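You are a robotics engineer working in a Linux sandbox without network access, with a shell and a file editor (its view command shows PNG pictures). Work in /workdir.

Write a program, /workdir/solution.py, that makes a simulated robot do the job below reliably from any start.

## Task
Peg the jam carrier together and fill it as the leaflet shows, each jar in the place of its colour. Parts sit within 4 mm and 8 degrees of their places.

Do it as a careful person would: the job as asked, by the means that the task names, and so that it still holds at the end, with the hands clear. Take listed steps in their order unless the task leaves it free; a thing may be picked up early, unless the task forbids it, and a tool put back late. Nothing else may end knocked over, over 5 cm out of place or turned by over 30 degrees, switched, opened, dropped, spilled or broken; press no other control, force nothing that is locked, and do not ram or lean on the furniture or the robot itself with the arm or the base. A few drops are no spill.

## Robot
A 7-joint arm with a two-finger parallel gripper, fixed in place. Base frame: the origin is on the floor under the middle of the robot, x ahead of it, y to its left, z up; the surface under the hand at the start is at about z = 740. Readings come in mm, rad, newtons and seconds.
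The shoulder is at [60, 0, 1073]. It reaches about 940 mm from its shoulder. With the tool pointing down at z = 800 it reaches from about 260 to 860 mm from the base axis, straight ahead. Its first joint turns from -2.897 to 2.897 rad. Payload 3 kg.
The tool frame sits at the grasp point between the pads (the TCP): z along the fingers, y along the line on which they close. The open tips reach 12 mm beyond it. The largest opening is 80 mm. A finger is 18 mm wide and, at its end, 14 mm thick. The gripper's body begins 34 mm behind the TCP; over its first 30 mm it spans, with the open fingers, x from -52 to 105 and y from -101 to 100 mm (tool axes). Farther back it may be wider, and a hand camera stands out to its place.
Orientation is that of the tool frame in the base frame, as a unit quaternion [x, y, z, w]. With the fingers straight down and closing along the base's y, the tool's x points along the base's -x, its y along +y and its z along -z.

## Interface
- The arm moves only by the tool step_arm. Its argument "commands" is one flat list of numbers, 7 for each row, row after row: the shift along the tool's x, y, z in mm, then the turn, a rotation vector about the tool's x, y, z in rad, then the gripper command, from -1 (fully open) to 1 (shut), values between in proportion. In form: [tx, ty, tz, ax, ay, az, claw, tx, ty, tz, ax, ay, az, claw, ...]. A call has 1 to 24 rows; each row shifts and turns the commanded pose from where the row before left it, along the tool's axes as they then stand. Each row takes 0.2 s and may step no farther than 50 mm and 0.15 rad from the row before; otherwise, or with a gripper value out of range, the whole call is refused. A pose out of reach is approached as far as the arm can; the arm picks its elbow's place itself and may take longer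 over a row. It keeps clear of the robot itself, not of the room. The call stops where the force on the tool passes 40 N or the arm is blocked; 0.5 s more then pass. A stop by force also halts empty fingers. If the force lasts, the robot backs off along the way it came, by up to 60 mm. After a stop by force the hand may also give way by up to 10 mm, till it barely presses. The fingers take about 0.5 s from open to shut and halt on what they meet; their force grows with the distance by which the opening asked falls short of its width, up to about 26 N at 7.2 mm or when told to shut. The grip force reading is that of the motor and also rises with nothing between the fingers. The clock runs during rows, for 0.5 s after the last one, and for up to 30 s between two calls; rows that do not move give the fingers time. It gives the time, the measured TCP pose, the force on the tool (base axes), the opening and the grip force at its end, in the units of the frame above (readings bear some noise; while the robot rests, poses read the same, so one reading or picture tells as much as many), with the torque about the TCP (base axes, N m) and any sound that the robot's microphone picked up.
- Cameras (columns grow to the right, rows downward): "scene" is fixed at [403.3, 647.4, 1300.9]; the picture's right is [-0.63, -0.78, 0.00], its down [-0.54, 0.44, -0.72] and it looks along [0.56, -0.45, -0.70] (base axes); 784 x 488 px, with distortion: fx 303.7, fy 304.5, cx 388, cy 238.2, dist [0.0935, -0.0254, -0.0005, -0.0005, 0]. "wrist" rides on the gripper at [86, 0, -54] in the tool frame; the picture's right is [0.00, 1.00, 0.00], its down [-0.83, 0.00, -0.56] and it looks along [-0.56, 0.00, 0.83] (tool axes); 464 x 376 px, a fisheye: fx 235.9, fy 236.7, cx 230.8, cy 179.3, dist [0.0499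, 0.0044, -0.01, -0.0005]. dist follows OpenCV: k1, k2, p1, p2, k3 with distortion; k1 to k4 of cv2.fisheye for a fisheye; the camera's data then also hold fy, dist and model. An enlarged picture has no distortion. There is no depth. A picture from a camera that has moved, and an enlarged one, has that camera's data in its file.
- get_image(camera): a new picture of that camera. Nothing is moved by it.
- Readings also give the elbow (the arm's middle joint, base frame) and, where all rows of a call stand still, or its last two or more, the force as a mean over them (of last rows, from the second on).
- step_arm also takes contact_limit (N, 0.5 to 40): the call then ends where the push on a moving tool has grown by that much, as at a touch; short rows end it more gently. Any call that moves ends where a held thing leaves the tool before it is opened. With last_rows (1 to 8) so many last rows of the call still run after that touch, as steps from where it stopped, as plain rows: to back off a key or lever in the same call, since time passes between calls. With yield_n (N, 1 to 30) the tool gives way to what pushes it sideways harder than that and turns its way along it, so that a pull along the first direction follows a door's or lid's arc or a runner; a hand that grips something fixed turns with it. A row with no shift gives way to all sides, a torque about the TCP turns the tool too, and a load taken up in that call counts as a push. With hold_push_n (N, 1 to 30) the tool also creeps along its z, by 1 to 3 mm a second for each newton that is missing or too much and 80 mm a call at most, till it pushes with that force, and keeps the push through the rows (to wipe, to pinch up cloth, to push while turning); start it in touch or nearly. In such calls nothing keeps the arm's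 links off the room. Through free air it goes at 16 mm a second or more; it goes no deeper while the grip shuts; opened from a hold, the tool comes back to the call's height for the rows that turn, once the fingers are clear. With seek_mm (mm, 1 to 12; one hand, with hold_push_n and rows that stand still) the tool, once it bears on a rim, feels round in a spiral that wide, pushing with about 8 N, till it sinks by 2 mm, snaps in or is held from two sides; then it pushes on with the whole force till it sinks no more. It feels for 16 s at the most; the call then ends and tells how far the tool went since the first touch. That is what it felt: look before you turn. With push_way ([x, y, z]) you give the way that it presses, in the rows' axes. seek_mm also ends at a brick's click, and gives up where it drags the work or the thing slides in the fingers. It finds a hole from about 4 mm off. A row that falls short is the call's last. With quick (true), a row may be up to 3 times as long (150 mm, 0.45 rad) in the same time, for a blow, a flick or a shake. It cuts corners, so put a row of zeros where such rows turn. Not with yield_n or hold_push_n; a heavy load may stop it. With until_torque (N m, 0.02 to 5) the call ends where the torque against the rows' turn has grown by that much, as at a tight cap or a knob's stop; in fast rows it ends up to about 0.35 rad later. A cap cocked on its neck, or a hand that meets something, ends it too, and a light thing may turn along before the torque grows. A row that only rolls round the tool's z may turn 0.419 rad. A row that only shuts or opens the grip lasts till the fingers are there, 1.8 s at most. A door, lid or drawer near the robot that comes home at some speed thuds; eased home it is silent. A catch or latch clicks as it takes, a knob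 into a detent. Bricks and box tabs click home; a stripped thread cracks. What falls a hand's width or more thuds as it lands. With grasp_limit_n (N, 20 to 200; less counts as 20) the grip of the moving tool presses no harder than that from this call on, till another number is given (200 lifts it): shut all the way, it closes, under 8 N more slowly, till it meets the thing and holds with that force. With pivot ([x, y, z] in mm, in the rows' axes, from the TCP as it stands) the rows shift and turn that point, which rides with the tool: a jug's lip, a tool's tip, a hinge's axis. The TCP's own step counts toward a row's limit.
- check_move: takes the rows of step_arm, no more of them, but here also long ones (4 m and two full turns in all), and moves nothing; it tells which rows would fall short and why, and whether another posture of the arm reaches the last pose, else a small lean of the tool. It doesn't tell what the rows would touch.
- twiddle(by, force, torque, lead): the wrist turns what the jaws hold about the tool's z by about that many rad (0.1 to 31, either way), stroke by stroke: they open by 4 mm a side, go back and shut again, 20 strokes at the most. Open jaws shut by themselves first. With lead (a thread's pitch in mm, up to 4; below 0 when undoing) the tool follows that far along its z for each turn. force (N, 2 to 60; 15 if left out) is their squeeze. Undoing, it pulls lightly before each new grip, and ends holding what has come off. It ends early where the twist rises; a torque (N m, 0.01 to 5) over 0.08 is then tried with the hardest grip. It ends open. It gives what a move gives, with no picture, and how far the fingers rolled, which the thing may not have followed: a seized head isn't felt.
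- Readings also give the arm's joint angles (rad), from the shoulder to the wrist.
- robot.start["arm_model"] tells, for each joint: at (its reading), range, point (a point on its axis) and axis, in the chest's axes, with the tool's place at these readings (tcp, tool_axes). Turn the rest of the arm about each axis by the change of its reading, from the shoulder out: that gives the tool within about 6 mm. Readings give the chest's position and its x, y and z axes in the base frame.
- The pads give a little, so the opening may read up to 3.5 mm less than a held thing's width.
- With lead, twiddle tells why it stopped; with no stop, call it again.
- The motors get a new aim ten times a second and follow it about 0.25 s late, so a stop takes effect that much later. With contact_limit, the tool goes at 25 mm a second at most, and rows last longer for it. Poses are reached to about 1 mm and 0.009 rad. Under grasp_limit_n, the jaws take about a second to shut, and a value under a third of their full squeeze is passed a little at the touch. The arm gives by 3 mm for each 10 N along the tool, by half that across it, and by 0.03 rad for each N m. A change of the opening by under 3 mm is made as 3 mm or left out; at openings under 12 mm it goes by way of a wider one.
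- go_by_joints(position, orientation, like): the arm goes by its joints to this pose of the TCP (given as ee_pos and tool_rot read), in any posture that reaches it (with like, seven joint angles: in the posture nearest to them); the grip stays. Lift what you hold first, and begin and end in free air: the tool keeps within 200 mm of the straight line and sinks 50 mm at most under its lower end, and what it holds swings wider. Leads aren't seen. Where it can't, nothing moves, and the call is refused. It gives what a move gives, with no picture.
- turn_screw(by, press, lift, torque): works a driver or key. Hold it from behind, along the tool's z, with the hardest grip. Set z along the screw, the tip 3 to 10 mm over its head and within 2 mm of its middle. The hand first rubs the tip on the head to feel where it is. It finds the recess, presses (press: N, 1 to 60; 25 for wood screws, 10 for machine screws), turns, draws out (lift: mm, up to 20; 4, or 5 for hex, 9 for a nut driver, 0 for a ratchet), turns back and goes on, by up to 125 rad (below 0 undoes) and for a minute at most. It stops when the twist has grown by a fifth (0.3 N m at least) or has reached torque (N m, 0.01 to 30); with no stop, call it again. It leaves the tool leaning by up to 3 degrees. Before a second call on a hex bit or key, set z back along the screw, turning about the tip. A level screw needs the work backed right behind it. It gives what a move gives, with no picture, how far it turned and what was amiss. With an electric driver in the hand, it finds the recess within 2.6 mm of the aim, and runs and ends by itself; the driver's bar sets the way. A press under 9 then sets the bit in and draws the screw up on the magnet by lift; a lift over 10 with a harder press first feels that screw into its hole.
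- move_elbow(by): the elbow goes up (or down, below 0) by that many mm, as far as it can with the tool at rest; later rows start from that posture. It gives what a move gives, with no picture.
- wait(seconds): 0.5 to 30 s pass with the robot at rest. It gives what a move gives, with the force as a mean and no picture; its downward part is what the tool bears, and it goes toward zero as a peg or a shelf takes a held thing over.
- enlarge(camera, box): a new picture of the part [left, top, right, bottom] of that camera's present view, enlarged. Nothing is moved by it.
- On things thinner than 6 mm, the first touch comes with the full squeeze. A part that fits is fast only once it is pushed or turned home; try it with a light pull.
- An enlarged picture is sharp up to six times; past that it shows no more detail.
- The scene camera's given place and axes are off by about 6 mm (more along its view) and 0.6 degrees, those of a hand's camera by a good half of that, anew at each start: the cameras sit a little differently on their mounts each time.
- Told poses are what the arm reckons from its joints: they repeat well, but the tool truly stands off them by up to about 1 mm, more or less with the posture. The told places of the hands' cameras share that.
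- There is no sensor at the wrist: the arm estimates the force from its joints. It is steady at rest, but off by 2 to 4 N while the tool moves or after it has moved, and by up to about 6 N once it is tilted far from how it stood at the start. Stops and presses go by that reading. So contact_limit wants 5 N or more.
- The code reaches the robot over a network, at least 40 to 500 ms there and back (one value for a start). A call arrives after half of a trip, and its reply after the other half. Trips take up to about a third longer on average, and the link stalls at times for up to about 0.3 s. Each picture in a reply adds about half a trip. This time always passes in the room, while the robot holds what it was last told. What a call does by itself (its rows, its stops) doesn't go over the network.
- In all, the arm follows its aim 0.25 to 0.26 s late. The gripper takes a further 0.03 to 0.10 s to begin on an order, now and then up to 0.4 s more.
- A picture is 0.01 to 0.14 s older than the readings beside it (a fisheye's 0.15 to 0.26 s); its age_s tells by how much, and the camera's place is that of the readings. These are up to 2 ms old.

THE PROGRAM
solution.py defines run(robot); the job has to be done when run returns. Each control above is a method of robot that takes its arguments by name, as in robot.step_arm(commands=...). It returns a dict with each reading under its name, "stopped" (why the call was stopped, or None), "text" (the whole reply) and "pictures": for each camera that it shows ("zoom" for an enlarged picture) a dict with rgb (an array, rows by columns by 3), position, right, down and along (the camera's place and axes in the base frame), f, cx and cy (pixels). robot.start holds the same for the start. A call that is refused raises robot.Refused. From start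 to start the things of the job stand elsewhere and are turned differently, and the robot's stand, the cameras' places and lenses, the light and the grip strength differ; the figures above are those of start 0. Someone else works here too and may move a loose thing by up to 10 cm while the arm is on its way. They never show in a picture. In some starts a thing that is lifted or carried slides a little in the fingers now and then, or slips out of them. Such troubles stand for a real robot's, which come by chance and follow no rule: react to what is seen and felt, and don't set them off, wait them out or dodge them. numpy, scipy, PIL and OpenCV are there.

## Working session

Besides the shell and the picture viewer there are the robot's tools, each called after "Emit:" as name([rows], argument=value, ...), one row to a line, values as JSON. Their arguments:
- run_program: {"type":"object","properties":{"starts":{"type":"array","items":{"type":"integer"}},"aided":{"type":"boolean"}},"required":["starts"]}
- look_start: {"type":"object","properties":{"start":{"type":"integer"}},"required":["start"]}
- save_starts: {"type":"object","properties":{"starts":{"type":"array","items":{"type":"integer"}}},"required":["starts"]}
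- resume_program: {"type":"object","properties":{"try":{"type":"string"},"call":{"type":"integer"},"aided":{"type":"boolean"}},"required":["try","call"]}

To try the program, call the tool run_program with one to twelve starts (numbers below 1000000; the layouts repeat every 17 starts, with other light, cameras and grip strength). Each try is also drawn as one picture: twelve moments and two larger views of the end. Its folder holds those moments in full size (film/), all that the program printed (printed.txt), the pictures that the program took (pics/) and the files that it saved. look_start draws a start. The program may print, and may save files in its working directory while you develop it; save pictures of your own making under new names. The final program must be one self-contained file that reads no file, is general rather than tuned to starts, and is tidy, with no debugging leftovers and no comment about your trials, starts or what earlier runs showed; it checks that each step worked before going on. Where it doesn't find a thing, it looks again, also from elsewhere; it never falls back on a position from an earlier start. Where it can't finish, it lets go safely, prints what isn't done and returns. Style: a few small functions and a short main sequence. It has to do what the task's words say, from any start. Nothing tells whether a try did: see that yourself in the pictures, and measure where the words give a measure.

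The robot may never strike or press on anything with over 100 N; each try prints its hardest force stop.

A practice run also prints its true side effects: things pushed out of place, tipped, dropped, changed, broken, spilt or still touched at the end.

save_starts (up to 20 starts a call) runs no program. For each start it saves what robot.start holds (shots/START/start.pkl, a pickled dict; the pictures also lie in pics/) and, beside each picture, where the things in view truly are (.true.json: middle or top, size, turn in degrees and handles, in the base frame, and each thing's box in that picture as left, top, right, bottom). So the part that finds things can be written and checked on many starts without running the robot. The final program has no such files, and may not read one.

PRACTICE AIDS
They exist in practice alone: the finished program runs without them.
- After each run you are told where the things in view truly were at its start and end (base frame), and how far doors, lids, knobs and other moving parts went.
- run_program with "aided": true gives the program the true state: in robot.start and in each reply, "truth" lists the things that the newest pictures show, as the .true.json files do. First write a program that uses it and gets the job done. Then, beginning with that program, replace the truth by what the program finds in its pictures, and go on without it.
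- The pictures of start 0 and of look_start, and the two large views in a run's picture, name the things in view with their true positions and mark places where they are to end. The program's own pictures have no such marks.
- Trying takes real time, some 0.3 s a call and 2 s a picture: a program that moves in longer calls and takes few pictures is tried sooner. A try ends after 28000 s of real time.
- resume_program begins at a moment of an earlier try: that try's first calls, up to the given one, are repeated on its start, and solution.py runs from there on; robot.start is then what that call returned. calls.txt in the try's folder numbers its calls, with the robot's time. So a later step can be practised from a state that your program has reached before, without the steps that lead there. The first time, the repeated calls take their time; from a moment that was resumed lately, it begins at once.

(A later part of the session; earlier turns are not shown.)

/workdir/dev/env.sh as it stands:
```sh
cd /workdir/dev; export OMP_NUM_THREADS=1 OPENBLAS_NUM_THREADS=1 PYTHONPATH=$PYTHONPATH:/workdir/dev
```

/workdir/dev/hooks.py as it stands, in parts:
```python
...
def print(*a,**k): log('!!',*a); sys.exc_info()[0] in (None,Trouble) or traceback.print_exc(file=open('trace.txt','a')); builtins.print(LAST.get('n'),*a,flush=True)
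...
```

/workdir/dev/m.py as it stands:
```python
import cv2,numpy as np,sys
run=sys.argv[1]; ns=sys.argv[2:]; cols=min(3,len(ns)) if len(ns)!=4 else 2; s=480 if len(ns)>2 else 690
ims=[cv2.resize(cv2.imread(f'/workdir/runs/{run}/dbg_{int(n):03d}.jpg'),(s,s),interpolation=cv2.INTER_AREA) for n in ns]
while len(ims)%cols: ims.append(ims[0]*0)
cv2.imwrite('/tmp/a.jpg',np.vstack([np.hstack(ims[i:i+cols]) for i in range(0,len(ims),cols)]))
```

View /tmp/a.jpg

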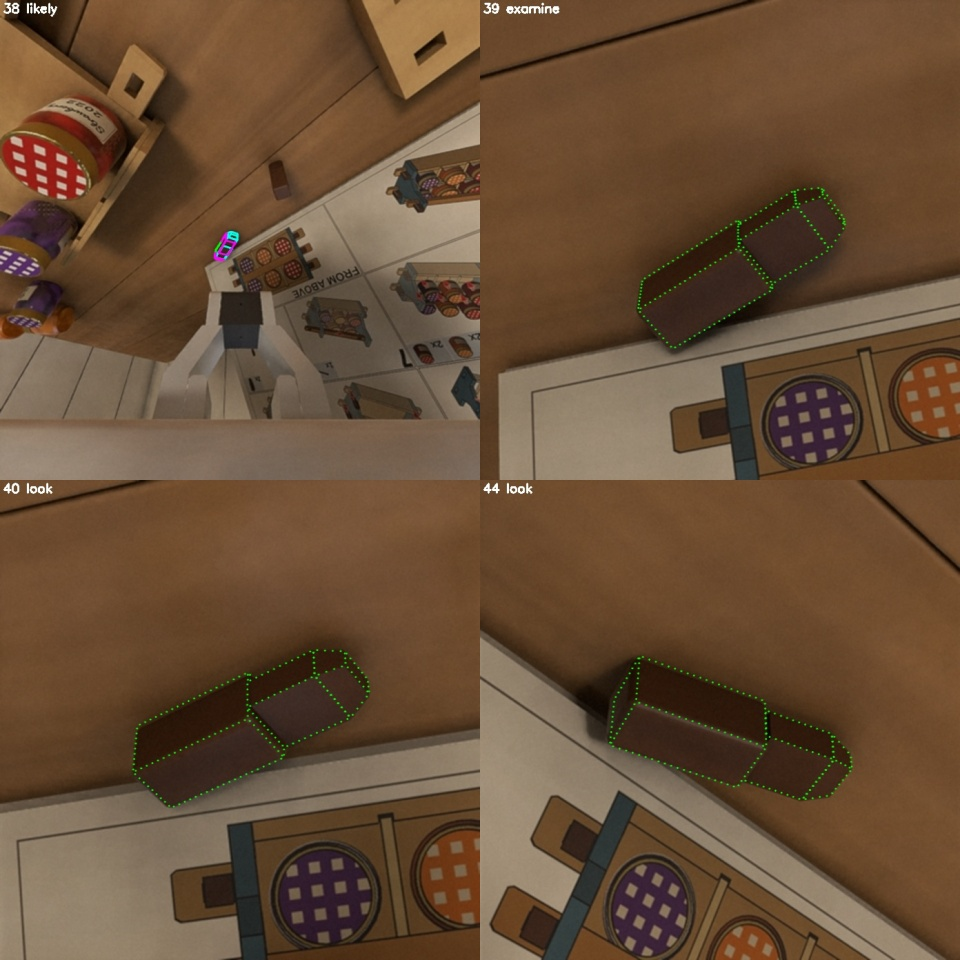

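```bash
cd /workdir; cat dev/x_drag.py
```

```text
04:00 launching run 024 (aided, base flow)
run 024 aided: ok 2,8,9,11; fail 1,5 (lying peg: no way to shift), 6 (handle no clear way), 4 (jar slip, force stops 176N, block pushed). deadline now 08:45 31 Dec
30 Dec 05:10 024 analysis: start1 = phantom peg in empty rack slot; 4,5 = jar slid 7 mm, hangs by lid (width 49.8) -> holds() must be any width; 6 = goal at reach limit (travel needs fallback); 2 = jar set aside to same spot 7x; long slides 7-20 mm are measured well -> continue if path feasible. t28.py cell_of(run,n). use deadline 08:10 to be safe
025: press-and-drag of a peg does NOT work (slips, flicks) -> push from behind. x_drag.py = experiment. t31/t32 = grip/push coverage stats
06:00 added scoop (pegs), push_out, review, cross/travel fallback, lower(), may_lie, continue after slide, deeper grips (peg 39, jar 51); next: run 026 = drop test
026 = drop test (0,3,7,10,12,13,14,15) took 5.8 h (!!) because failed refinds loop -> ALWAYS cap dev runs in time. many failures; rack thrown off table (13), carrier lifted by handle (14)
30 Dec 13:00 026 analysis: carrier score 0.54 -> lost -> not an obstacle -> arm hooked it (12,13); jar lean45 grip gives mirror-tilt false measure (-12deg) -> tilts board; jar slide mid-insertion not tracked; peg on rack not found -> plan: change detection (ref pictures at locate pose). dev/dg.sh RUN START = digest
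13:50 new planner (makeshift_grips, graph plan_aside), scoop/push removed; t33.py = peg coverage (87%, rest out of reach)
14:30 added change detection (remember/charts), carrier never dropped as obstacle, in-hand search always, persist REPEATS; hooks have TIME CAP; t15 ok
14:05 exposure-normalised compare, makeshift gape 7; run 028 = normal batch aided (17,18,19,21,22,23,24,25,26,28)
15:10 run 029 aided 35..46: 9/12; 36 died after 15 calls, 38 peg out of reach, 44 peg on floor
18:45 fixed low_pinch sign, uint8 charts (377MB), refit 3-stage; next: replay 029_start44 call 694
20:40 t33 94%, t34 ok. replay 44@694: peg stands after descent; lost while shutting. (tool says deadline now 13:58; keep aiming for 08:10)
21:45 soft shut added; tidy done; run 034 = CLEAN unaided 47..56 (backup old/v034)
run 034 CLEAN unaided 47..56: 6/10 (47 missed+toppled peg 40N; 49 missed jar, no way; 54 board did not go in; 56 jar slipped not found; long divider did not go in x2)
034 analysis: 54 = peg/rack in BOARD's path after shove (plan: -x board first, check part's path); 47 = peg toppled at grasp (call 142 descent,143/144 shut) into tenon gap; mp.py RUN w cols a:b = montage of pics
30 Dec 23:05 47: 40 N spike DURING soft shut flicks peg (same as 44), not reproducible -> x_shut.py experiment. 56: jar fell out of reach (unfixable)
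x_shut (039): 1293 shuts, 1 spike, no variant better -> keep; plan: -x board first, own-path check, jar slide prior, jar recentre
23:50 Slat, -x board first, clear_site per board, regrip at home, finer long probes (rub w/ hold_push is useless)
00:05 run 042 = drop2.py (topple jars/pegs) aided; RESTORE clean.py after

# ---- DEV ONLY: drag experiment
def _exp(cell):
    arm=cell.arm; cell.site=Thing(TROUGHS,cell.carrier.pose,FINISHED)
    pegs=sorted([p for p in cell.all(PEGS) if not p.lost],key=lambda p:min(t.cost for t in rate_lifting(cell,p,p.pose,cell.others(p))))
    peg=pegs[0]; K=PEGS; rests=K.rests
    locate(cell,peg); K.rests=rests[1+int(cell.carrier.pose[0,3])%2:][:1]; set_aside(cell,peg); K.rests=rests
    for lean in (0,20,40,55,0,40):
        locate(cell,peg); old=peg.pose
        G['TOUCHES']=[Grip(spin @ fingertip(lean, flip), -GAPE, 0) for spin,flip in product(spins(16),FLIPS)]
        try: drag(cell,peg)
        except Trouble as t: print(lean,t); continue
        F=arm.reading['wrist_force']; want=peg.middle; locate(cell,peg)
        print('lean',lean,'want',f1(apply(inv(old),want)-PEG.middle),'got',f1(apply(inv(old),peg.middle)-PEG.middle),'rot',f1(rel(old,peg.pose)[3:]))
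    # onto the rack, for pictures
    locate(cell,peg); rack=cell.all(RACKS)[0]; things=cell.others(peg,rack)
    takes=rate_lifting(cell,peg,peg.pose,cell.others(peg))
    for x,y,yaw in product((-20,22,62,-100),(92,-92),(0,.5,-.5,1,-1)):
        place=rack.pose@shift(x,y,18)@turn(Z*yaw)@K.rests[1]
        if gaps(PEG,place[None],things).min()<3: continue
        plan=cheapest(K.grips,takes,rate_lifting(cell,peg,place,cell.others(peg)))
        if plan.cost<np.inf and not plan.in_way: break
    else: return print('no rack place')
    pick(cell,peg,plan); cell.travel(shift(z=80)@plan.end@cell.grip); arm.lower(plan.end@cell.grip); withdraw(cell)
    print('on rack',f1(peg.middle)); peg.pose=on_table(*peg.middle[:2]+(60,-50)); peg.lost=True; save(cell,50); log('pics from call',NC[0]); locate(cell,peg); print('found',f1(peg.middle))
def _RUN(robot):
    cell=Cell(robot); survey(cell); _exp(cell)
```

```bash
cd /workdir/dev; . ./env.sh; cat p5_find.py | head -220; python3 m.py 042_start8 66 68 69 71 72 73 74 76 82
```

```text
# ---------------------------------------------------------------- finding things

class Chart:
    """Several pictures flattened onto level planes, to scan a stretch of table for shapes."""
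    STEP = 4

    def __init__(self, views, centre, radius):
        self.views, line = views, np.arange(-radius, radius, self.STEP / 2, dtype=np.float32)
        self.grid = np.dstack([*np.meshgrid(centre[0] + line, centre[1] + line), np.zeros((len(line),) * 2)])
        self.flat = {}

    def flattened(self, view, height):
        """A picture laid onto a level, as eight edge maps and a map of dark or changed spots (0 to 255)."""
        if (view, height) not in self.flat:
            pixels = np.float32(view.project(self.grid + (TABLE + height) * Z))
            maps = edge_maps(view.sample(view.tones, pixels), 1)[:, ::2, ::2]
            spots = view.sample(darkness(view) if view.changes is None else view.changes, pixels[::2, ::2].copy())
            if view.changes is not None:
                maps = maps * cv2.dilate(spots, np.ones((5, 5)))
            self.flat[view, height] = np.uint8(255 * np.array([*maps, cv2.GaussianBlur(spots, (0, 0), 1.0)]))
        return self.flat[view, height]

    def layer(self, height, masks):
        """The mean of the pictures' maps on a level, each counting where its mask is set."""
        total, count = 25.0, 0.4
        for view, mask in zip(self.views, masks):
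            free = np.float32(view.sample(mask, view.project(self.grid[::2, ::2] + (TABLE + height) * Z)))
            total, count = total + self.flattened(view, height) * free, count + free
        return np.pad(np.uint8(total / count + 0.5), ((0, 0), (60, 60), (60, 60)))

    def scan(self, shape, rest, known, count):
        """Scores and poses of the likeliest places for a shape that lies so, where no known thing is."""
        points, tangents = landmarks(shape, rest)
        masks = [view.without([thing for thing in known if thing.shape is not LEAFLET]) for view in self.views]
        layers = {height: self.layer(height, masks) for height in np.unique(points[:, 2])}
        size = len(self.grid) // 2
        best, angles = np.zeros((2, size, size), np.float32)
        for yaw in np.arange(0, 2 * np.pi, self.STEP / max(norm(points[:, :2], axis=1).max(), 0.1)):
            cells = np.round(apply(turn(Z * yaw), points) / self.STEP).astype(int) + 60
            maps = np.where(tangents.any(1), sector(apply(turn(Z * (yaw + np.pi / 2)), tangents)), 8)
            total = np.zeros((size, size), np.uint16)
            for (x, y, _), height, k in zip(cells, points[:, 2], maps):
                total += layers[height][k, y:y + size, x:x + size]
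            score = total * np.float32(1 / 255 / len(points))
            angles[score > best], best = yaw, np.maximum(best, score)
        peaks = np.argwhere((best == cv2.dilate(best, np.ones((7, 7)))) & (best > 0.3))
        found = []
        for y, x in peaks[np.argsort(-best[tuple(peaks.T)])]:
            place = on_table(*self.grid[2 * y, 2 * x, :2], angles[y, x]) @ rest
            middle = apply(place, shape.middle)
            if len(found) < count and norm(middle[:2]) < 1020 and all(
                    thing.shape.depth(apply(inv(thing.pose), middle)) > 3 for thing in known):
                found.append((best[y, x], place))
        return found


def darkness(view):
    """How much darker each brown pixel is than its surroundings (0 to 1)."""
    red, green, _ = np.log(cv2.GaussianBlur(np.float32(view.rgb), (0, 0), 0.8) + 4).transpose(2, 0, 1)
    disc = cv2.getStructuringElement(cv2.MORPH_ELLIPSE, (25, 25))
    return np.clip(cv2.morphologyEx(green, cv2.MORPH_BLACKHAT, disc) / 0.7, 0, 1) * (red - green > 0.25)


def landmarks(shape, rest, most=100):
    """Points to scan for, with their edge's direction: level edges that show from above, or a peg's dark core."""
    if shape is PEG:
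        points, tangents = apply(rest, np.outer([10, 22, 34, 46], Z)), np.zeros((4, 3))
    else:
        eye = apply(inv(rest), 1e6 * Z)
        points, tangents = shape.edges(eye)
        seen = ~shape.hides(points + 0.3 * unit(eye), eye) if shape is not JAR else points[:, 2] > 60 * rest[2, 2]
        points, tangents = apply(rest, points), tangents @ rest[:3, :3].T
        keep = np.flatnonzero(seen & (abs(tangents[:, 2]) < 0.6) & (points[:, 2] > (20 if shape is JAR else 4)))
        keep = keep[::len(keep) // most + 1]
        points, tangents = points[keep], tangents[keep]
    points[:, 2] = np.round(points[:, 2] / 6) * 6
    return points, tangents
```

View /tmp/a.jpg

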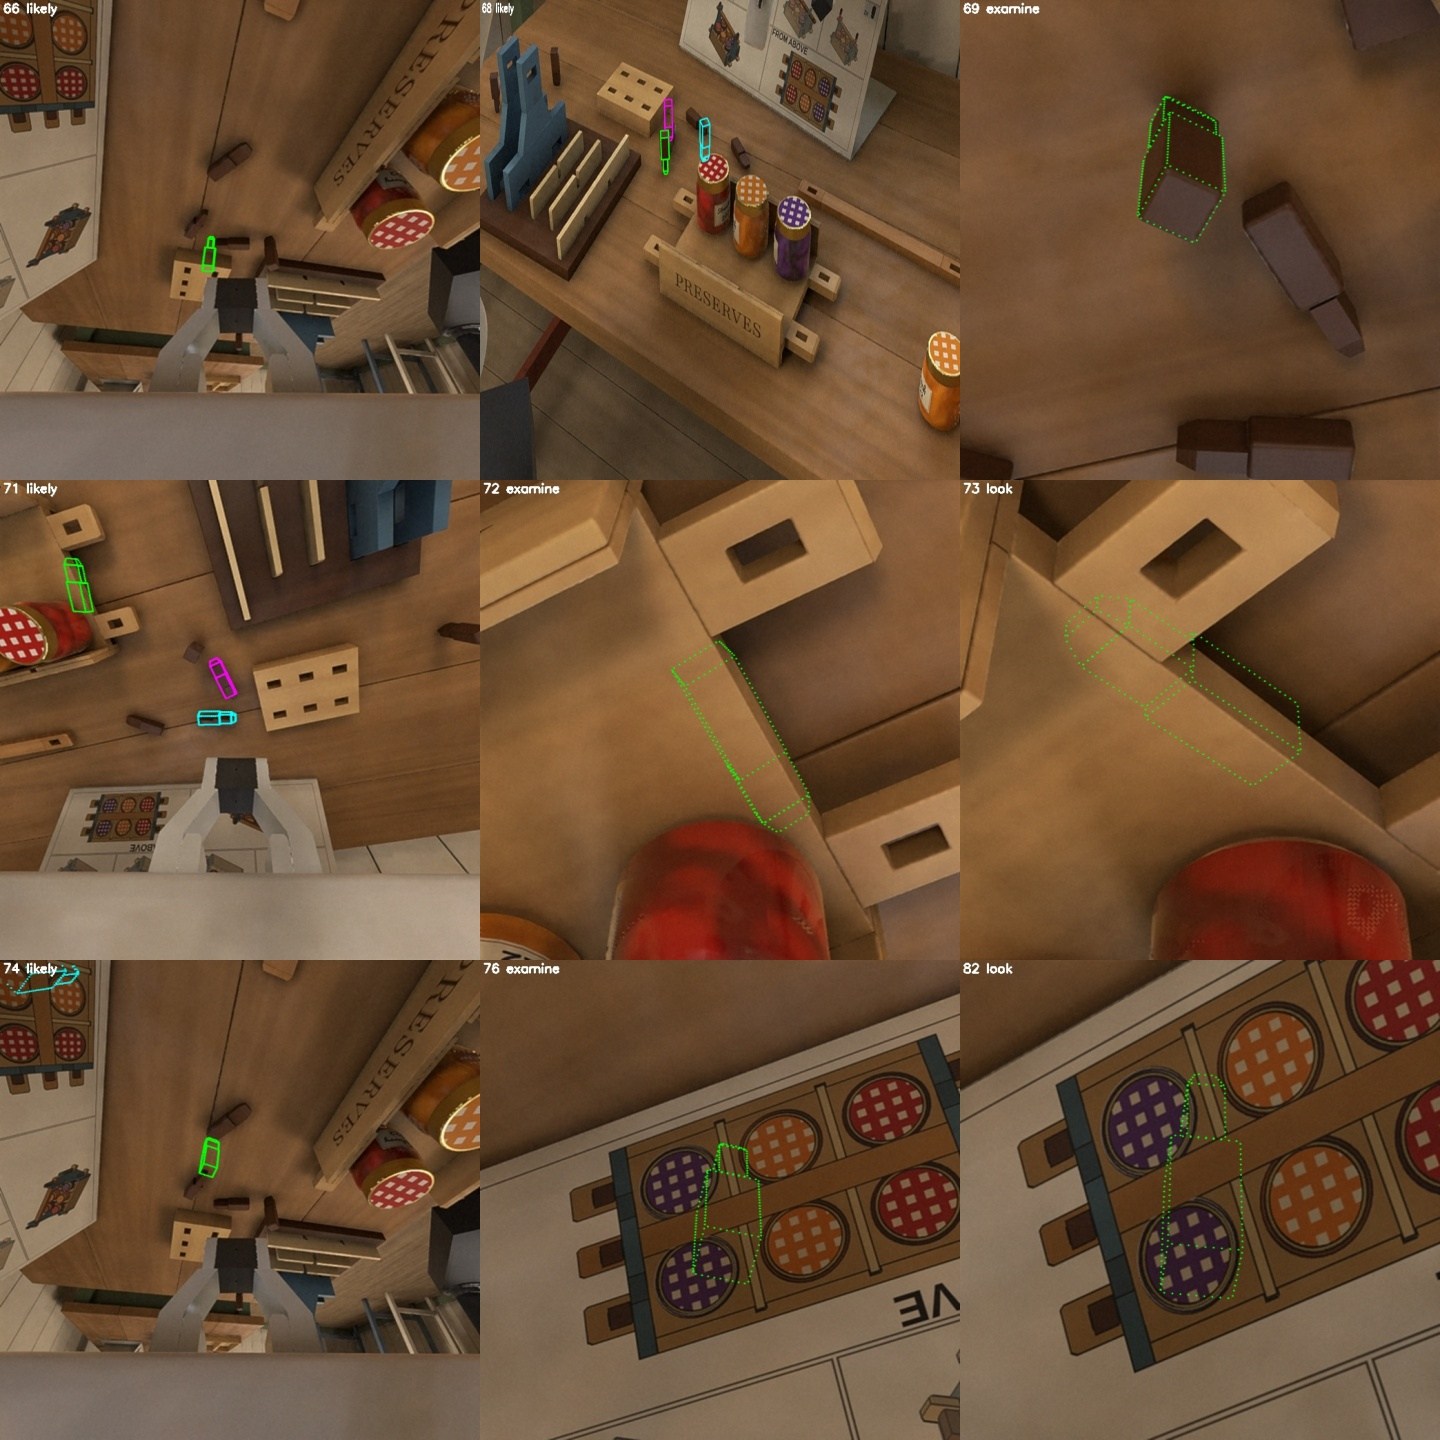

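```bash
cd /workdir/dev; cat p2_view.py; cat dumps.py rp.py; cat t34.py
```

```text
# ---------------------------------------------------------------- pictures

class View:
    """An enlarged picture, with the tool's pose at the time."""

    def __init__(self, picture, tool, opening, mount=SimpleNamespace(pose=pose())):
        self.rgb, self.changes = picture["rgb"], None
        self.tones = np.sqrt(self.rgb.astype(np.float32) * 255)
        self.f, self.centre = picture["f"], np.array([picture["cx"], picture["cy"]])
        self.size = np.array(self.rgb.shape[1::-1])
        self.told, self.mount = told_pose(picture), mount
        self.tool, self.hand = tool, [(PALM, tool)] + hand_parts(tool, opening)[1:]

    @property
    def camera(self):
        return self.told @ self.mount.pose

    def project(self, points):
        local = apply(inv(self.camera), points)
        return self.centre + self.f * local[..., :2] / np.maximum(local[..., 2:], 1)

    def rays(self, pixels):
        flat = (np.asarray(pixels, float) - self.centre) / self.f
        return unit(np.insert(flat, 2, 1, axis=-1) @ self.camera[:3, :3].T)

    def at_height(self, pixels, height):
        rays, eye = self.rays(pixels), self.camera[:3, 3]
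        return eye + rays * (TABLE + height - eye[2]) / np.minimum(rays[..., 2:], -0.05)

    def pixel_mm(self, point):
        return apply(inv(self.camera), point)[2] / self.f

    def shows(self, points, blockers=(), border=4):
        """Which of the points lie in the picture with nothing known in front of them."""
        pixels, eye = self.project(points), self.camera[:3, 3]
        free = ((pixels > border) & (pixels < self.size - 1 - border)).all(-1)
        for shape, place in list(blockers) + self.hand:
            to_middle, ways = apply(place, shape.middle) - eye, unit(points - eye)
            near = free & (norm(np.cross(ways, to_middle), axis=1) < shape.radius)
            if near.any():
                free[near] = ~shape.hides(apply(inv(place), points[near]), apply(inv(place), eye))
        return free

    def outline(self, shape, place, blockers=(), most=5000):
        """The visible edge points of a shape, their pixels and the normals there."""
        points, tangents = shape.edges(apply(inv(place), self.camera[:3, 3]))
        thin = slice(None, None, len(points) // (2 * most) + 1)
        points, tangents = apply(place, points[thin]), tangents[thin] @ place[:3, :3].T
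        seen = self.shows(points, [(shape, place), *blockers]) & (points[:, 2] > TABLE - 3)
        points, pixels = points[seen], self.project(points[seen])
        along = self.project(points + 0.1 * tangents[seen]) - pixels
        return points, pixels, unit(along)[:, ::-1] * (1, -1)

    def sample(self, image, pixels):
        grid = np.float32(pixels).reshape(len(pixels), -1, 2)
        values = cv2.remap(image, grid, None, cv2.INTER_LINEAR, borderMode=cv2.BORDER_REPLICATE)
        return values.reshape(pixels.shape[:-1] + image.shape[2:])

    def without(self, things):
        """Which pixels show neither the hand nor any of the things."""
        free = np.ones(self.size[::-1], np.uint8)
        for shape, place in self.hand + [(thing.shape, thing.pose) for thing in things]:
            for piece in self.project(apply(place, shape.pieces)):
                cv2.fillConvexPoly(free, cv2.convexHull(np.int32(np.round(piece))), 0)
        return cv2.erode(free, np.ones((5, 5)), borderValue=0)

    def compare(self, earlier):
        """Notes how much each pixel differs (0 to 1) from an earlier picture from the same place, exposure aside."""
        new, old = (cv2.GaussianBlur(view.tones, (0, 0), 1.0) for view in (self, earlier))
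        exposure = np.polyfit(np.float64(old.ravel()), np.float64(new.ravel()), 1)
        old, near = np.float32(np.polyval(exposure, old)), np.ones((3, 3))
        excess = np.maximum(new - cv2.dilate(old, near), cv2.erode(old, near) - new).max(2)
        self.changes = np.clip((excess - 2) / 6, 0, 1)

    def nearest_edges(self, pixels, normals, reach):
        """For each pixel: the offset along its normal to the likeliest edge, and that edge's strength."""
        steps = np.arange(-reach - 2, reach + 2.01, 0.5)
        along = (normals[:, ::-1] * (1, -1))[:, None, None] * np.array([-2, -1, 0, 1, 2])[:, None]
        grid = pixels[:, None, None] + steps[:, None, None] * normals[:, None, None] + along
        profile = self.sample(self.tones, grid).mean(2)
        slope = 2 * norm(gaussian_filter1d(profile, 1.4, axis=1, order=1), axis=-1)
        inner = slope[:, 1:-1]
        peaks = (inner >= slope[:, :-2]) & (inner > slope[:, 2:]) & (abs(steps[1:-1]) <= reach)
        merit = peaks * np.minimum(inner, 20) * np.exp(-0.85 * (steps[1:-1] / reach) ** 2)
        best, rows = merit.argmax(1) + 1, np.arange(len(pixels))
        before, peak, after = (slope[rows, best + k] for k in (-1, 0, 1))
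        fine = np.clip(0.25 * (before - after) / np.minimum(before - 2 * peak + after, -1e-6), -0.5, 0.5)
        return steps[best] + fine, peak * (merit.max(1) > 0)


def edge_maps(tones, spread):
    """For eight directions, how edge-like each pixel is across that direction (0 to 1), spread by some pixels."""
    smooth = cv2.GaussianBlur(tones, (0, 0), 0.9)
    gx, gy = cv2.Sobel(smooth, -1, 1, 0) / 8, cv2.Sobel(smooth, -1, 0, 1) / 8
    xx, xy, yy = (np.einsum("ijk,ijk->ij", a, b) for a, b in ((gx, gx), (gx, gy), (gy, gy)))
    slopes = [np.sqrt(abs(c * c * xx + 2 * c * s * xy + s * s * yy))
              for c, s, _ in np.float32([heading(k * np.pi / 8) for k in range(8)])]
    levels = [np.maximum(0, slopes[k] - 1.5 * slopes[k - 4]) ** 2 for k in range(8)]
    return np.array([cv2.dilate(cv2.GaussianBlur(level / (level + 12), (0, 0), 0.7), np.ones((2 * spread + 1,) * 2))
                     for level in levels])


def sector(normals):
    return np.round(bearing(normals.T) * 8 / np.pi).astype(int) % 8


def told_pose(picture):
    axes = np.column_stack([picture["right"], picture["down"], picture["along"]])
    return pose(picture["position"], Rotation.from_matrix(axes).as_matrix())


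def edge_planes(view, shape, place, blockers, reach, offset=0.0):
    """Pairs visible edge points with planes through the camera and the picture's edges."""
    points, pixels, normals = view.outline(shape, place, blockers)
    if len(points) < 4:
        return np.zeros((0, 3)), np.zeros((0, 3)), np.zeros(0), np.zeros(0)
    scale = view.pixel_mm(points.mean(0))
    steps, strength = view.nearest_edges(pixels + offset, normals, max(1.5, reach / scale))
    found = pixels + offset + normals * steps[:, None]
    planes = unit(np.cross(view.rays(found), view.rays(found + normals[:, ::-1] * (1, -1))))
    misses = ((points - view.camera[:3, 3]) * planes).sum(1)
    return points, planes, misses, np.clip((strength - 2) / 6, 0, 1)


def levers(points, planes, frame):
    """How the misses change as the points shift along, and turn about, the axes of a frame."""
    axes = frame[:3, :3]
    return np.hstack([planes @ axes, np.cross(points - frame[:3, 3], planes) @ axes])


def robust_step(jacobian, misses, weights, scale, spread, so_far):
    """A least-squares step that ignores outliers and keeps the total within a prior spread."""
    prior, step = (1.0 / np.asarray(spread, float)) ** 2, np.zeros(len(spread))
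    for widen in (4, 2, 1, 1, 1):
        trust = weights / (1 + ((misses + jacobian @ step) / (scale * widen)) ** 2)
        weighted = jacobian.T * trust
        step = -np.linalg.solve(weighted @ jacobian + np.diag(prior), weighted @ misses + prior * so_far)
    return step


def nudge(step):
    return shift(*step[:3]) @ turn(step[3:6])


STANDING = (20, 20, 1e-3, 1e-5, 1e-5, 0.3)


def fit(shape, place, views, blockers=(), spread=STANDING, frame=None, reaches=(3, 2, 1.2, 0.8)):
    """Refines a pose; the spread tells how freely it may move in the frame's axes.

    Returns the pose and the share of its visible edges that the pictures bear out;
    on a slender shape, the edges that fix it lengthwise count as much as all the others.
    """
    frame = pose(place[:3, 3]) if frame is None else frame
    start, total = place, np.zeros(6)
    for reach in reaches:
        points, planes, misses, weights = map(np.concatenate, zip(
            *[edge_planes(view, shape, place, blockers, reach) for view in views]))
        if len(points) < 12:
            return start, 0.0
        jacobian = levers(points, planes, frame)
        step = robust_step(jacobian, misses, weights, reach / 4, spread, total)
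        total += step
        place = frame @ nudge(total) @ inv(frame) @ start
    borne = weights * (abs(misses + jacobian @ step) < max(0.8, 0.8 * views[0].pixel_mm(place[:3, 3])))
    share, across = borne.sum() / max(len(points), 40), (planes @ place[:3, :3] @ shape.lengthwise) ** 2
    return place, min(share, (share + (borne @ across + 2 * share) / (across.sum() + 2)) / 2)


def slides(radius, step, first=X, second=Y):
    """Shifts on a grid within a disc."""
    line = np.arange(-(radius // step), radius // step + 1) * step
    return np.array([a * first + b * second for a in line for b in line if np.hypot(a, b) <= radius])


def search(shape, guesses, views, moves, step, blockers=(), most=200):
    """Tries each guessed pose with each shift; returns each guess at its best shift, best first."""
    scores, counts = np.zeros((len(guesses), len(moves))), np.full(len(guesses), 10)
    for view in views:
        maps = None
        for k, guess in enumerate(guesses):
            points, _, normals = view.outline(shape, guess, blockers, most)
            if len(points) < 8:
                continue
            if maps is None:
                maps = edge_maps(view.tones, int(np.clip(step / view.pixel_mm(points.mean(0)) / 2 + 0.3, 0, 8)))
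            pixels = np.clip(view.project(points + moves[:, None]) + 0.5, 0, view.size - 1).astype(int)
            scores[k] += maps[sector(normals), pixels[..., 1], pixels[..., 0]].sum(1)
            counts[k] += len(points)
    return [shift(*moves[scores[k].argmax()]) @ guesses[k] for k in np.argsort(-scores.max(1) / counts)]


def yawed(place, angles):
    """The pose turned on the spot about the vertical, by each of the angles."""
    spot = pose(place[:3, 3])
    return [spot @ turn(Z * angle) @ inv(spot) @ place for angle in angles]


def calibrate(mount, shape, place, views):
    """Finds how the wrist camera truly sits, from pictures of one standing shape; returns that shape's pose."""
    spread, total, start = (4, 4, 4, 0.008, 0.008, 0.008) + STANDING, np.zeros(12), place
    frame, error = pose(start[:3, 3]), mount.pose
    for slide, reach in ((16, 2), (6, 2), (0, 2), (0, 1.5), (0, 1), (0, 0.8)):
        rows = []
        for view in views:
            offset = 0.0
            if slide:
                rough = search(shape, [place], [view], slides(slide, 1.0), 1.0)[0]
                offset = view.project(apply(rough, shape.middle)) - view.project(apply(place, shape.middle))
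            points, planes, misses, weights = edge_planes(view, shape, place, (), reach, offset)
            jacobian = np.hstack([-levers(points, planes, view.camera), levers(points, planes, frame)])
            rows.append((jacobian, misses, weights / 4))
        total += robust_step(*map(np.concatenate, zip(*rows)), reach / (1.5 if slide else 4), spread, total)
        mount.pose, place = error @ nudge(total[:6]), frame @ nudge(total[6:]) @ inv(frame) @ start
    return place
import core,glob,re
from core import *
K={k.name:k for k in (TROUGHS,BOARDS,JARS,HANDLES,RACKS,BLOCKS,LEAFLETS,SHORTS,LONGS,PEGS)}
_shapes={}
def load(f):
    d=pickle.load(open(f,'rb')); v=View.__new__(View); v.__dict__.update(d['view']); v.tones=np.sqrt(v.rgb.astype(np.float32)*255); v.hand=[(PALM,v.tool)]+hand_parts(v.tool,d['width'])[1:]
    T=[]
    for n,p,c,l in d['things']:
        t=Thing(K[n],p); t.colour,t.lost=c,l; T.append(t)
    key=(f.split('/')[-2],len(d['seated']))
    if key not in _shapes: _shapes[key]=joined([(TROUGH,pose())]+[(K[n].shape,s) for n,s in d['seated']])
    T[0].shape=_shapes[key]
    held=T[d['held']] if d['held'] is not None else None
    return SimpleNamespace(view=v,things=T,held=held,grip=d['grip'],pinch=d['pinch'],truth=d['truth'],width=d['width'],
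        blockers=lambda *o:[(t.shape,t.pose) for t in T if t not in o and not t.lost])
def true_offset(d):
    if not d.truth: return None
    mid=apply(d.view.tool@inv(d.pinch),d.held.shape.middle)
    t=min(d.truth,key=lambda t:norm(t['centre']-mid)); e=(t['centre']-mid)@d.view.tool[:3,:3]
    nom=np.degrees(np.arccos(np.clip((d.view.tool@inv(d.pinch))[2,2],-1,1)))
    return (e,t['tilt'],nom) if norm(e)<40 else None
def hovers(run):
    L=open(f'/workdir/runs/{run}/log.txt').read().split('\n'); out=[]; new=False
    for l in L:
        if l.startswith('  width'): new=True
        elif new and 'hand [' in l: out.append(int(l.split('#')[1])); new=False
    return out
# views of a clean run, from its pics
import core,glob,json
from core import *
def views_of(run,trough,cal=None):
    F=sorted(glob.glob(f'/workdir/runs/{run}/pics/*zoom.json'),key=lambda f:int(f.split('/')[-1].split('_')[0]))
    w=json.load(open(f'/workdir/runs/{run}/pics/000_wrist.json')); cam=pose((86,0,-54),np.column_stack([Y,(-.83,0,-.56),(-.56,0,.83)]))
    st=pickle.load(open('/workdir/shots/0/start.pkl','rb')); cam=inv(tool_pose(st))@told_pose(st['pictures']['wrist'])
    mount=SimpleNamespace(pose=pose())
    def get(i,width=80):
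        p=json.load(open(F[i])); p['rgb']=cv2.imread(F[i][:-4]+'png')[...,::-1].copy(); return View(p,told_pose(p)@inv(cam),width,mount)
    V=[get(i) for i in (cal or range(5,9))]; P=calibrate(mount,TROUGH,on_table(trough[0],trough[1],rad(trough[2])),V); P=calibrate(mount,TROUGH,P,V)
    print('cal',fit(TROUGH,P,V)[1],rel(pose(),mount.pose).round(1)); return get
def built(n): return joined([(TROUGH,pose())]+[(k.shape,s[0]) for k,_,s in STEPS[:n]])
np.set_printoptions(precision=1,suppress=True)
if __name__=='__main__':
    get=views_of('034_start49',(452,305,-48)); sh=built(12); C=on_table(450,306,rad(-48)); seat=shift(70,-35,24)
    for i,w in ((150,54),(151,54),(152,54),(153,67),(154,67),(155,67),(157,67),(160,67),(161,67)):
        v=get(i,w); c,s=refit_standing(sh,C,[v],[]); z={150:100,151:40}.get(i,0); home=c@seat@shift(z=z)
        g=search(JAR,[home@shift(z=k) for k in (-6,-3,0,3,6)],[v],slides(10,1),1,[(sh,c)])[0]; p,t=fit(JAR,g,[v],[(sh,c)],(5,5,3,1e-5,1e-5,1e-5))
        print(i,'car',rel(C,c)[[0,1,5]],round(s,2),'jar',rel(home,p)[:3],round(t,2),'tool',apply(inv(c@seat),v.tool[:3,3]),'axes',(c[:3,:3].T@v.tool[:3,1:3]).T.round(2).tolist())
# in-hand tracker on dumps: list jumps
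from dumps import *
for run in sys.argv[1:]:
    H=set(hovers(run)); n=0; t0=time.time()
    for f in sorted(glob.glob(f'/workdir/runs/{run}/v*.pkl'))[:150]:
        try: d=load(f)
        except KeyError: break
        if not d.held or d.width<2: continue
        k=int(f[-7:-4]); c=SimpleNamespace(held=d.held,grip=d.grip,pinch=Grip(d.grip,d.width,0),holds=lambda:True,blockers=d.blockers,others=lambda *a:[])
        core.rate=lambda *a:[Option(0,None,[])]
        old=d.view.tool@inv(d.grip); s=watch_hand(c,d.view,[1] if k in H else None); n+=1
        new=d.view.tool@inv(c.grip)
        if apart(d.held.shape,old,new)>2.5:
            m0,m1=apply(old,d.held.shape.middle),apply(new,d.held.shape.middle)
            t=min(d.truth,key=lambda t:norm(t['centre']-m1)) if d.truth else None
            print(run[4:],k,d.held.kind.name[:5],'H' if k in H else '-','%.2f>%.2f'%(fit(d.held.shape,old,[d.view],d.blockers(d.held),FIRM,d.view.tool)[1],s),'z%d'%(old[2,3]-TABLE),'moved %.1f'%apart(d.held.shape,old,new),'err %.1f->%.1f'%(norm(t['centre']-m0),norm(t['centre']-m1)) if t and norm(t['centre']-m1)<30 else '',flush=True)
    print(run,n,'%.0fs'%(time.time()-t0),flush=True)
```

```bash
cd /workdir/dev; . ./env.sh; cat > t48.py <<'E'
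# peg tone stats from the dbg 'look peg' pictures (overlay hull gives the silhouette)
import cv2,numpy as np,glob,re
for run in sorted(glob.glob('/workdir/runs/029_start*')+glob.glob('/workdir/runs/042_start*')+glob.glob('/workdir/runs/026_start*')):
    out=[]
    for l in open(run+'/log.txt'):
        m=re.match(r'  look peg .* (\d\.\d\d) #(\d+)',l)
        if not m or float(m[1])<0.55: continue
        im=cv2.imread(f'{run}/dbg_{int(m[2]):03d}.jpg')
        if im is None: continue
        b,g,r=im.astype(int).transpose(2,0,1); dots=(g>150)&(g>r+70)&(g>b+70)
        P=np.argwhere(dots)[:,::-1]
        if len(P)<30: continue
        M=np.zeros(dots.shape,np.uint8); cv2.fillConvexPoly(M,cv2.convexHull(np.int32(P)),1); M=cv2.erode(M,np.ones((15,15))); M[cv2.dilate(np.uint8(dots),np.ones((7,7)))>0]=0
        if M.sum()<200: continue
        out.append('%d/%d/%d'%(np.median(g[M>0]),np.percentile(g[M>0],80),np.median(g)))
    print(run[-11:],' '.join(out[:14]))
E
python3 t48.py
```

```text
/026_start0 45/62/93 38/83/85 32/70/73 57/63/83 41/45/78 30/46/79 40/67/93 39/48/87 31/60/81 36/63/90 38/54/81 59/66/97 55/61/90 42/58/107
026_start10 34/41/104 50/57/93 50/57/92 36/48/77 52/58/89 44/50/77 45/57/92 31/42/117 55/61/110 55/61/109 37/53/91 49/59/101 53/59/106 50/56/102
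026_start12 22/46/79 45/51/79 40/46/72 38/41/68 34/43/72 45/51/74 35/39/80 19/55/98 31/40/77 36/44/77 40/47/77
026_start13 40/76/88 47/60/144 41/66/97 40/65/96 39/64/95 40/63/122 38/92/128 36/58/108 42/49/106 57/61/93 53/56/87 71/76/130 41/66/115 33/58/94
026_start14 37/67/88 34/47/80 27/65/105 33/44/82 60/67/101 37/52/106 29/48/90 58/62/89 59/64/92 50/57/90 45/48/81 42/48/92 37/61/77 50/54/76
026_start15 25/63/85 37/44/103 38/65/93 28/53/97 70/79/108 64/72/99 36/44/104 39/67/90 39/67/90 32/58/105 44/49/100 43/49/99
/026_start3 28/34/73 34/40/80
/026_start7 29/50/91 38/53/85 23/53/84 36/45/81 34/41/78 33/39/89 28/44/85 28/40/81 51/55/76 54/58/81 43/45/83 48/52/82 35/42/102 32/53/97
029_start35 42/66/98 44/58/83 36/44/97 34/53/80 36/49/93 26/50/82 38/50/92 28/62/117Traceback (most recent call last):
  File "/workdir/dev/t48.py", line 5, in <module>
    for l in open(run+'/log.txt'):
             ~~~~^^^^^^^^^^^^^^^^
FileNotFoundError: [Errno 2] No such file or directory: '/workdir/runs/029_start36/log.txt'
```

```bash
cd /workdir/runs; awk '/== STEP 1/,/== STEP 2/' 042_start10/log.txt | cut -c1-200 | head -50; awk '/== STEP 5/,/== STEP 6/' 042_start3/log.txt | cut -c1-200 | grep -v TRUE | sed -n 8,60p
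```

```text
== STEP 1 jar call 28 real 162 clock 54
  look jar red [0.6 0.6 0.0 0.0 -0.0 -0.0] 0.95 #0
PICK jar red grip 0 cost 0.0 at [696.2 300.2] call 31
  hover 0.99 [0.2 0.4 -0.1] #1 
  width 54.2
DROP jar at [685.2 288.8 795.6] call 48
!! DEV DROP; trying again
REFIND jar
  likely chg [664.4 287.2 32.9]u1.0 [674.5 267.6 32.9]u1.0 [665.7 285.7 27.1]u0.0 [630.4 284.6 52.1]u0.0 #2
  examine 0.49 [674.0 268.1 772.9] u1.00 #3 3 call 69
  examine 0.40 [629.6 284.2 792.1] u0.00 #4 3 call 78
  likely chg [685.2 285.5 27.1]u0.0 [672.3 310.8 27.1]u0.0 [644.7 285.6 52.1]u0.0 [648.8 298.2 43.1]u-0.0 #5
  examine 0.46 [681.9 283.5 768.8] u0.09 #6 3 call 87
  examine 0.42 [644.7 284.8 792.1] u0.00 #7 3 call 96
  likely 3 [671.0 276.9 32.9]u1.0 [678.1 286.0 27.1]u0.0 [677.1 313.1 32.9]u1.0 [646.4 493.3 32.9]u1.0 #8
  examine 0.55 [670.6 277.0 772.9] u1.00 #9 3 call 114
  found [670.6 277.0 772.9] u1.00
  look jar red [-0.8 -0.1 -0.0 0.0 0.0 -0.1] 0.50 #10
REFIND jar
  likely chg [670.3 276.6 32.9]u1.0 [675.5 268.2 32.9]u1.0 [667.1 285.2 27.1]u-0.0 [660.2 289.1 32.9]u1.0 #11
  examine 0.51 [670.3 277.0 772.9] u1.00 #12 3 call 132
  examine 0.26 [575.3 296.9 801.8] u-0.08 #13 3 call 141
  likely chg [685.0 282.0 27.1]u-0.0 [674.0 292.5 43.1]u-0.0 [670.0 276.7 32.9]u1.0 [645.8 285.8 52.1]u-0.0 #14
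  examine 0.47 [684.1 282.9 767.1] u-0.00 #15 3 call 150
  examine 0.43 [646.7 285.4 792.1] u-0.00 #16 3 call 159
  likely 3 [670.7 276.7 32.9]u1.0 [670.7 276.7 32.9]u1.0 [679.0 285.2 27.1]u-0.0 [627.8 501.2 32.9]u1.0 #17
  examine 0.21 [628.0 500.8 772.9] u1.00 #18 3 call 177
  likely 5 [669.9 277.1 32.9]u1.0 [678.9 285.7 27.1]u-0.0 [674.0 274.5 32.9]u1.0 [306.4 620.7 52.1]u-0.0 #19
  examine 0.20 [305.4 617.7 789.2] u0.03 #20 3 call 201
!! I cannot find the jar; trying again
REVIEW
  look trough  [-0.3 0.1 -0.0 -0.0 0.0 -0.0] 0.79 #21
  look peg  [0.9 0.2 0.0 0.0 -0.0 6.5] 0.99 #22
  look peg  [1.3 1.0 0.0 -0.0 0.0 -5.0] 0.93 #23
  look peg  [0.1 1.4 0.0 -0.0 0.0 5.4] 0.94 #24
  look peg  [0.6 0.8 0.0 0.0 0.0 2.5] 0.93 #25
  look peg  [1.0 0.9 0.0 -0.0 -0.0 -1.5] 0.91 #26
  look peg  [1.2 0.1 0.0 -0.0 0.0 -3.6] 0.86 #27
REFIND jar
  likely chg [669.7 276.6 32.9]u1.0 [675.1 268.2 32.9]u1.0 [641.9 507.3 52.1]u-0.0 [655.6 281.9 48.9]u1.0 #28
  examine 0.51 [674.4 268.6 772.9] u1.00 #29 3 call 237
  examine 0.39 [645.5 501.5 801.3] u1.00 #30 3 call 246
  likely chg [673.9 292.5 43.1]u-0.0 [670.3 276.6 32.9]u1.0 [647.8 286.0 48.2]u0.1 [688.3 297.3 27.1]u0.0 #31
  examine 0.56 [681.6 283.2 767.1] u0.00 #32 3 call 255
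  found [681.6 283.2 767.1] u0.00
  look jar orange [-0.1 -0.4 0.0 -0.0 0.0 -0.0] 0.97 #33
PICK jar orange grip 0 cost 0.0 at [640.4 231.5] call 261
  hover 0.99 [0.3 0.4 -0.3] #34 
  width 54.2
DROP jar at [610.7 256.5 801.0] call 279
REFIND peg
  likely chg [172.7 568.5 7.0]u0.0 [172.7 568.4 7.0]u-0.0 [168.9 551.3 35.4]u0.2 [173.3 569.0 7.2]u-0.0 #47
  examine 0.80 [172.4 568.6 747.0] u0.00 #48 3 call 352
  found [172.4 568.6 747.0] u0.00
  look peg  [-0.8 0.0 -0.1 0.0 0.7 0.0] 0.76 #49
PICK peg  grip 30 cost 6.3 at [172.8 568.9] call 355
  hover 0.87 [0.7 0.0 0.0] #50 
  width 52.2
 PUT at [-153.9 573.3]
   hand [-0.0 0.0 0.0 -0.0 0.0 0.0] 0.51 #51
  stop: stopped in row 3: the force on the tool changed by as much as was asked; the commanded pos [-0.2 0.5 1.4] call 375
  look peg  [0.7 0.0 -0.1 -0.0 -0.1 0.0] 0.80 #52
PICK peg  grip 19 cost 1.8 at [-178.1 582.7] call 383
  hover 0.78 [-0.1 0.0 0.0] #53 
  width 14.7
 PUT at [-177.9 583.4]
   hand [0.0 0.2 0.0 -0.0 0.0 0.0] 0.65 #54
  look peg  [0.4 -0.5 0.0 -0.0 0.0 0.5] 0.93 #55
PICK peg  grip 13 cost 0.9 at [-177.7 582.8] call 412
  hover 0.88 [-0.1 0.1 -0.5] #56 
  width 15.0
   hand [0.1 0.2 0.0 -0.0 0.0 0.0] 0.74 car [-0.0 0.3 0.0] 0.83 at [20.7 -0.3 90.4 -0.0 -0.1 -0.0] F [-0.5 0.2 1.1] #57
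   hand [0.1 0.4 0.1 0.0 0.0 0.0] 0.69 car [-0.2 -0.3 0.0] 0.84 at [19.8 0.3 26.0 -0.0 -0.1 -0.0] F [-0.5 1.7 0.2] #58
   hand [0.1 0.5 0.1 -0.0 0.0 0.0] 0.71 car [0.3 0.1 -0.0] 0.85 at [1.4 0.2 25.1 -0.0 -0.1 -0.0] F [0.2 0.2 0.4] #59
  stop: stopped in row 3: the force on the tool changed by as much as was asked; the commanded pos [-0.2 0.9 2.5] call 438
   hand [0.0 0.4 0.0 -0.0 0.0 0.0] 0.74 car [-0.4 -0.3 -0.0] 0.84 at [0.6 0.5 19.9 -0.1 -0.1 0.0] F [-0.2 1.0 1.8] #60
  stop: stopped in row 3: the force on the tool changed by as much as was asked; the commanded pos [-0.3 0.1 0.5] call 442
   hand [0.0 0.5 -0.0 -0.0 0.0 -0.0] 0.60 car [0.1 0.1 0.0] 0.83 at [2.9 -0.4 19.7 -0.1 -0.1 -0.0] F [-0.1 0.3 0.3] #61
  stop: stopped in row 3: the force on the tool changed by as much as was asked; the commanded pos [-0.2 -0.1 1.2] call 446
   hand [0.0 0.5 -0.0 -0.0 0.0 -0.0] 0.56 car [0.1 -0.1 0.0] 0.85 at [-1.7 -0.3 19.3 -0.1 -0.1 -0.0] F [0.0 -0.2 0.9] #62
   hand [0.1 0.5 0.1 0.0 0.0 -0.0] 0.79 car [-0.2 0.2 -0.0] 0.83 at [0.7 3.0 18.6 -0.0 -0.1 -0.0] F [-1.3 -1.2 9.9] #63
   hand [0.0 0.4 -0.0 0.0 0.0 -0.0] 0.64 car [0.1 0.4 -0.0] 0.84 at [0.2 4.2 17.9 0.2 0.1 -0.0] F [0.0 1.1 17.6] #64
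  stop: stopped in row 2: the force on the tool passed its limit at 40 N (the readings are from af [-1.7 0.2 3.4] call 456
   hand [0.1 0.5 -0.0 0.0 0.0 0.0] 0.63 car [-0.4 -0.7 -0.3] 0.76 at [-0.3 1.2 4.9 -0.3 0.4 0.3] F [-1.6 0.4 3.5] #65
   hand [0.1 0.4 0.0 0.0 0.0 0.0] 0.72 car [-0.3 -0.2 -0.1] 0.80 at [-0.1 -1.2 12.5 -0.0 -0.1 -0.2] F [-0.1 0.2 1.2] #66
   hand [2.3 0.4 0.0 0.0 0.0 0.0] 0.70 car [0.3 -0.1 0.1] 0.76 at [0.2 -0.7 0.8 -0.0 -0.1 -0.3] F [-1.3 2.0 0.1] #67
    car [-0.1 0.3 -0.1] 0.78 at  F [-0.4 0.0 -0.3] #68
  seated [-0.0 0.0 -0.0] 0.48 #69
  look peg  [1.5 2.6 0.0 -0.0 0.0 -0.3] 0.27 #70
REFIND peg
  likely chg #71
  likely chg [499.9 494.8 7.2]u-0.0 [499.9 494.8 7.2]u-0.0 [493.1 498.6 23.2]u0.0 [498.5 494.9 26.8]u1.0 #72
  examine 0.77 [509.5 488.5 747.2] u-0.00 #73 3 call 490
  found [509.5 488.5 747.2] u-0.00
!! the peg does not stay in its place; trying again
REVIEW
  look trough  [-0.2 -0.2 -0.0 -0.0 0.0 -0.0] 0.74 #74
  look jar orange [-0.0 0.2 0.0 0.2 0.0 0.0] 0.87 #75
  look handle  [-0.1 0.1 -0.0 0.0 0.0 0.0] 0.85 #76
  look peg  [-0.0 0.7 1.0 0.6 -0.0 0.0] 0.84 #77
  look peg  [-0.0 0.0 -0.2 -0.1 -0.0 0.0] 0.84 #78
  look jar orange [-0.0 -0.4 0.1 0.3 0.0 0.0] 0.86 #79
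PICK jar orange grip 8 cost 5.3 at [650.3 504.1] call 513
```

```bash
cd /workdir/dev; . ./env.sh; python3 m.py 042_start10 3 6 9 15 32 16; cp /tmp/a.jpg /tmp/b.jpg; python3 m.py 042_start3 51 52 54 55 59 60 65 67 68
```

```text
(no output)
```

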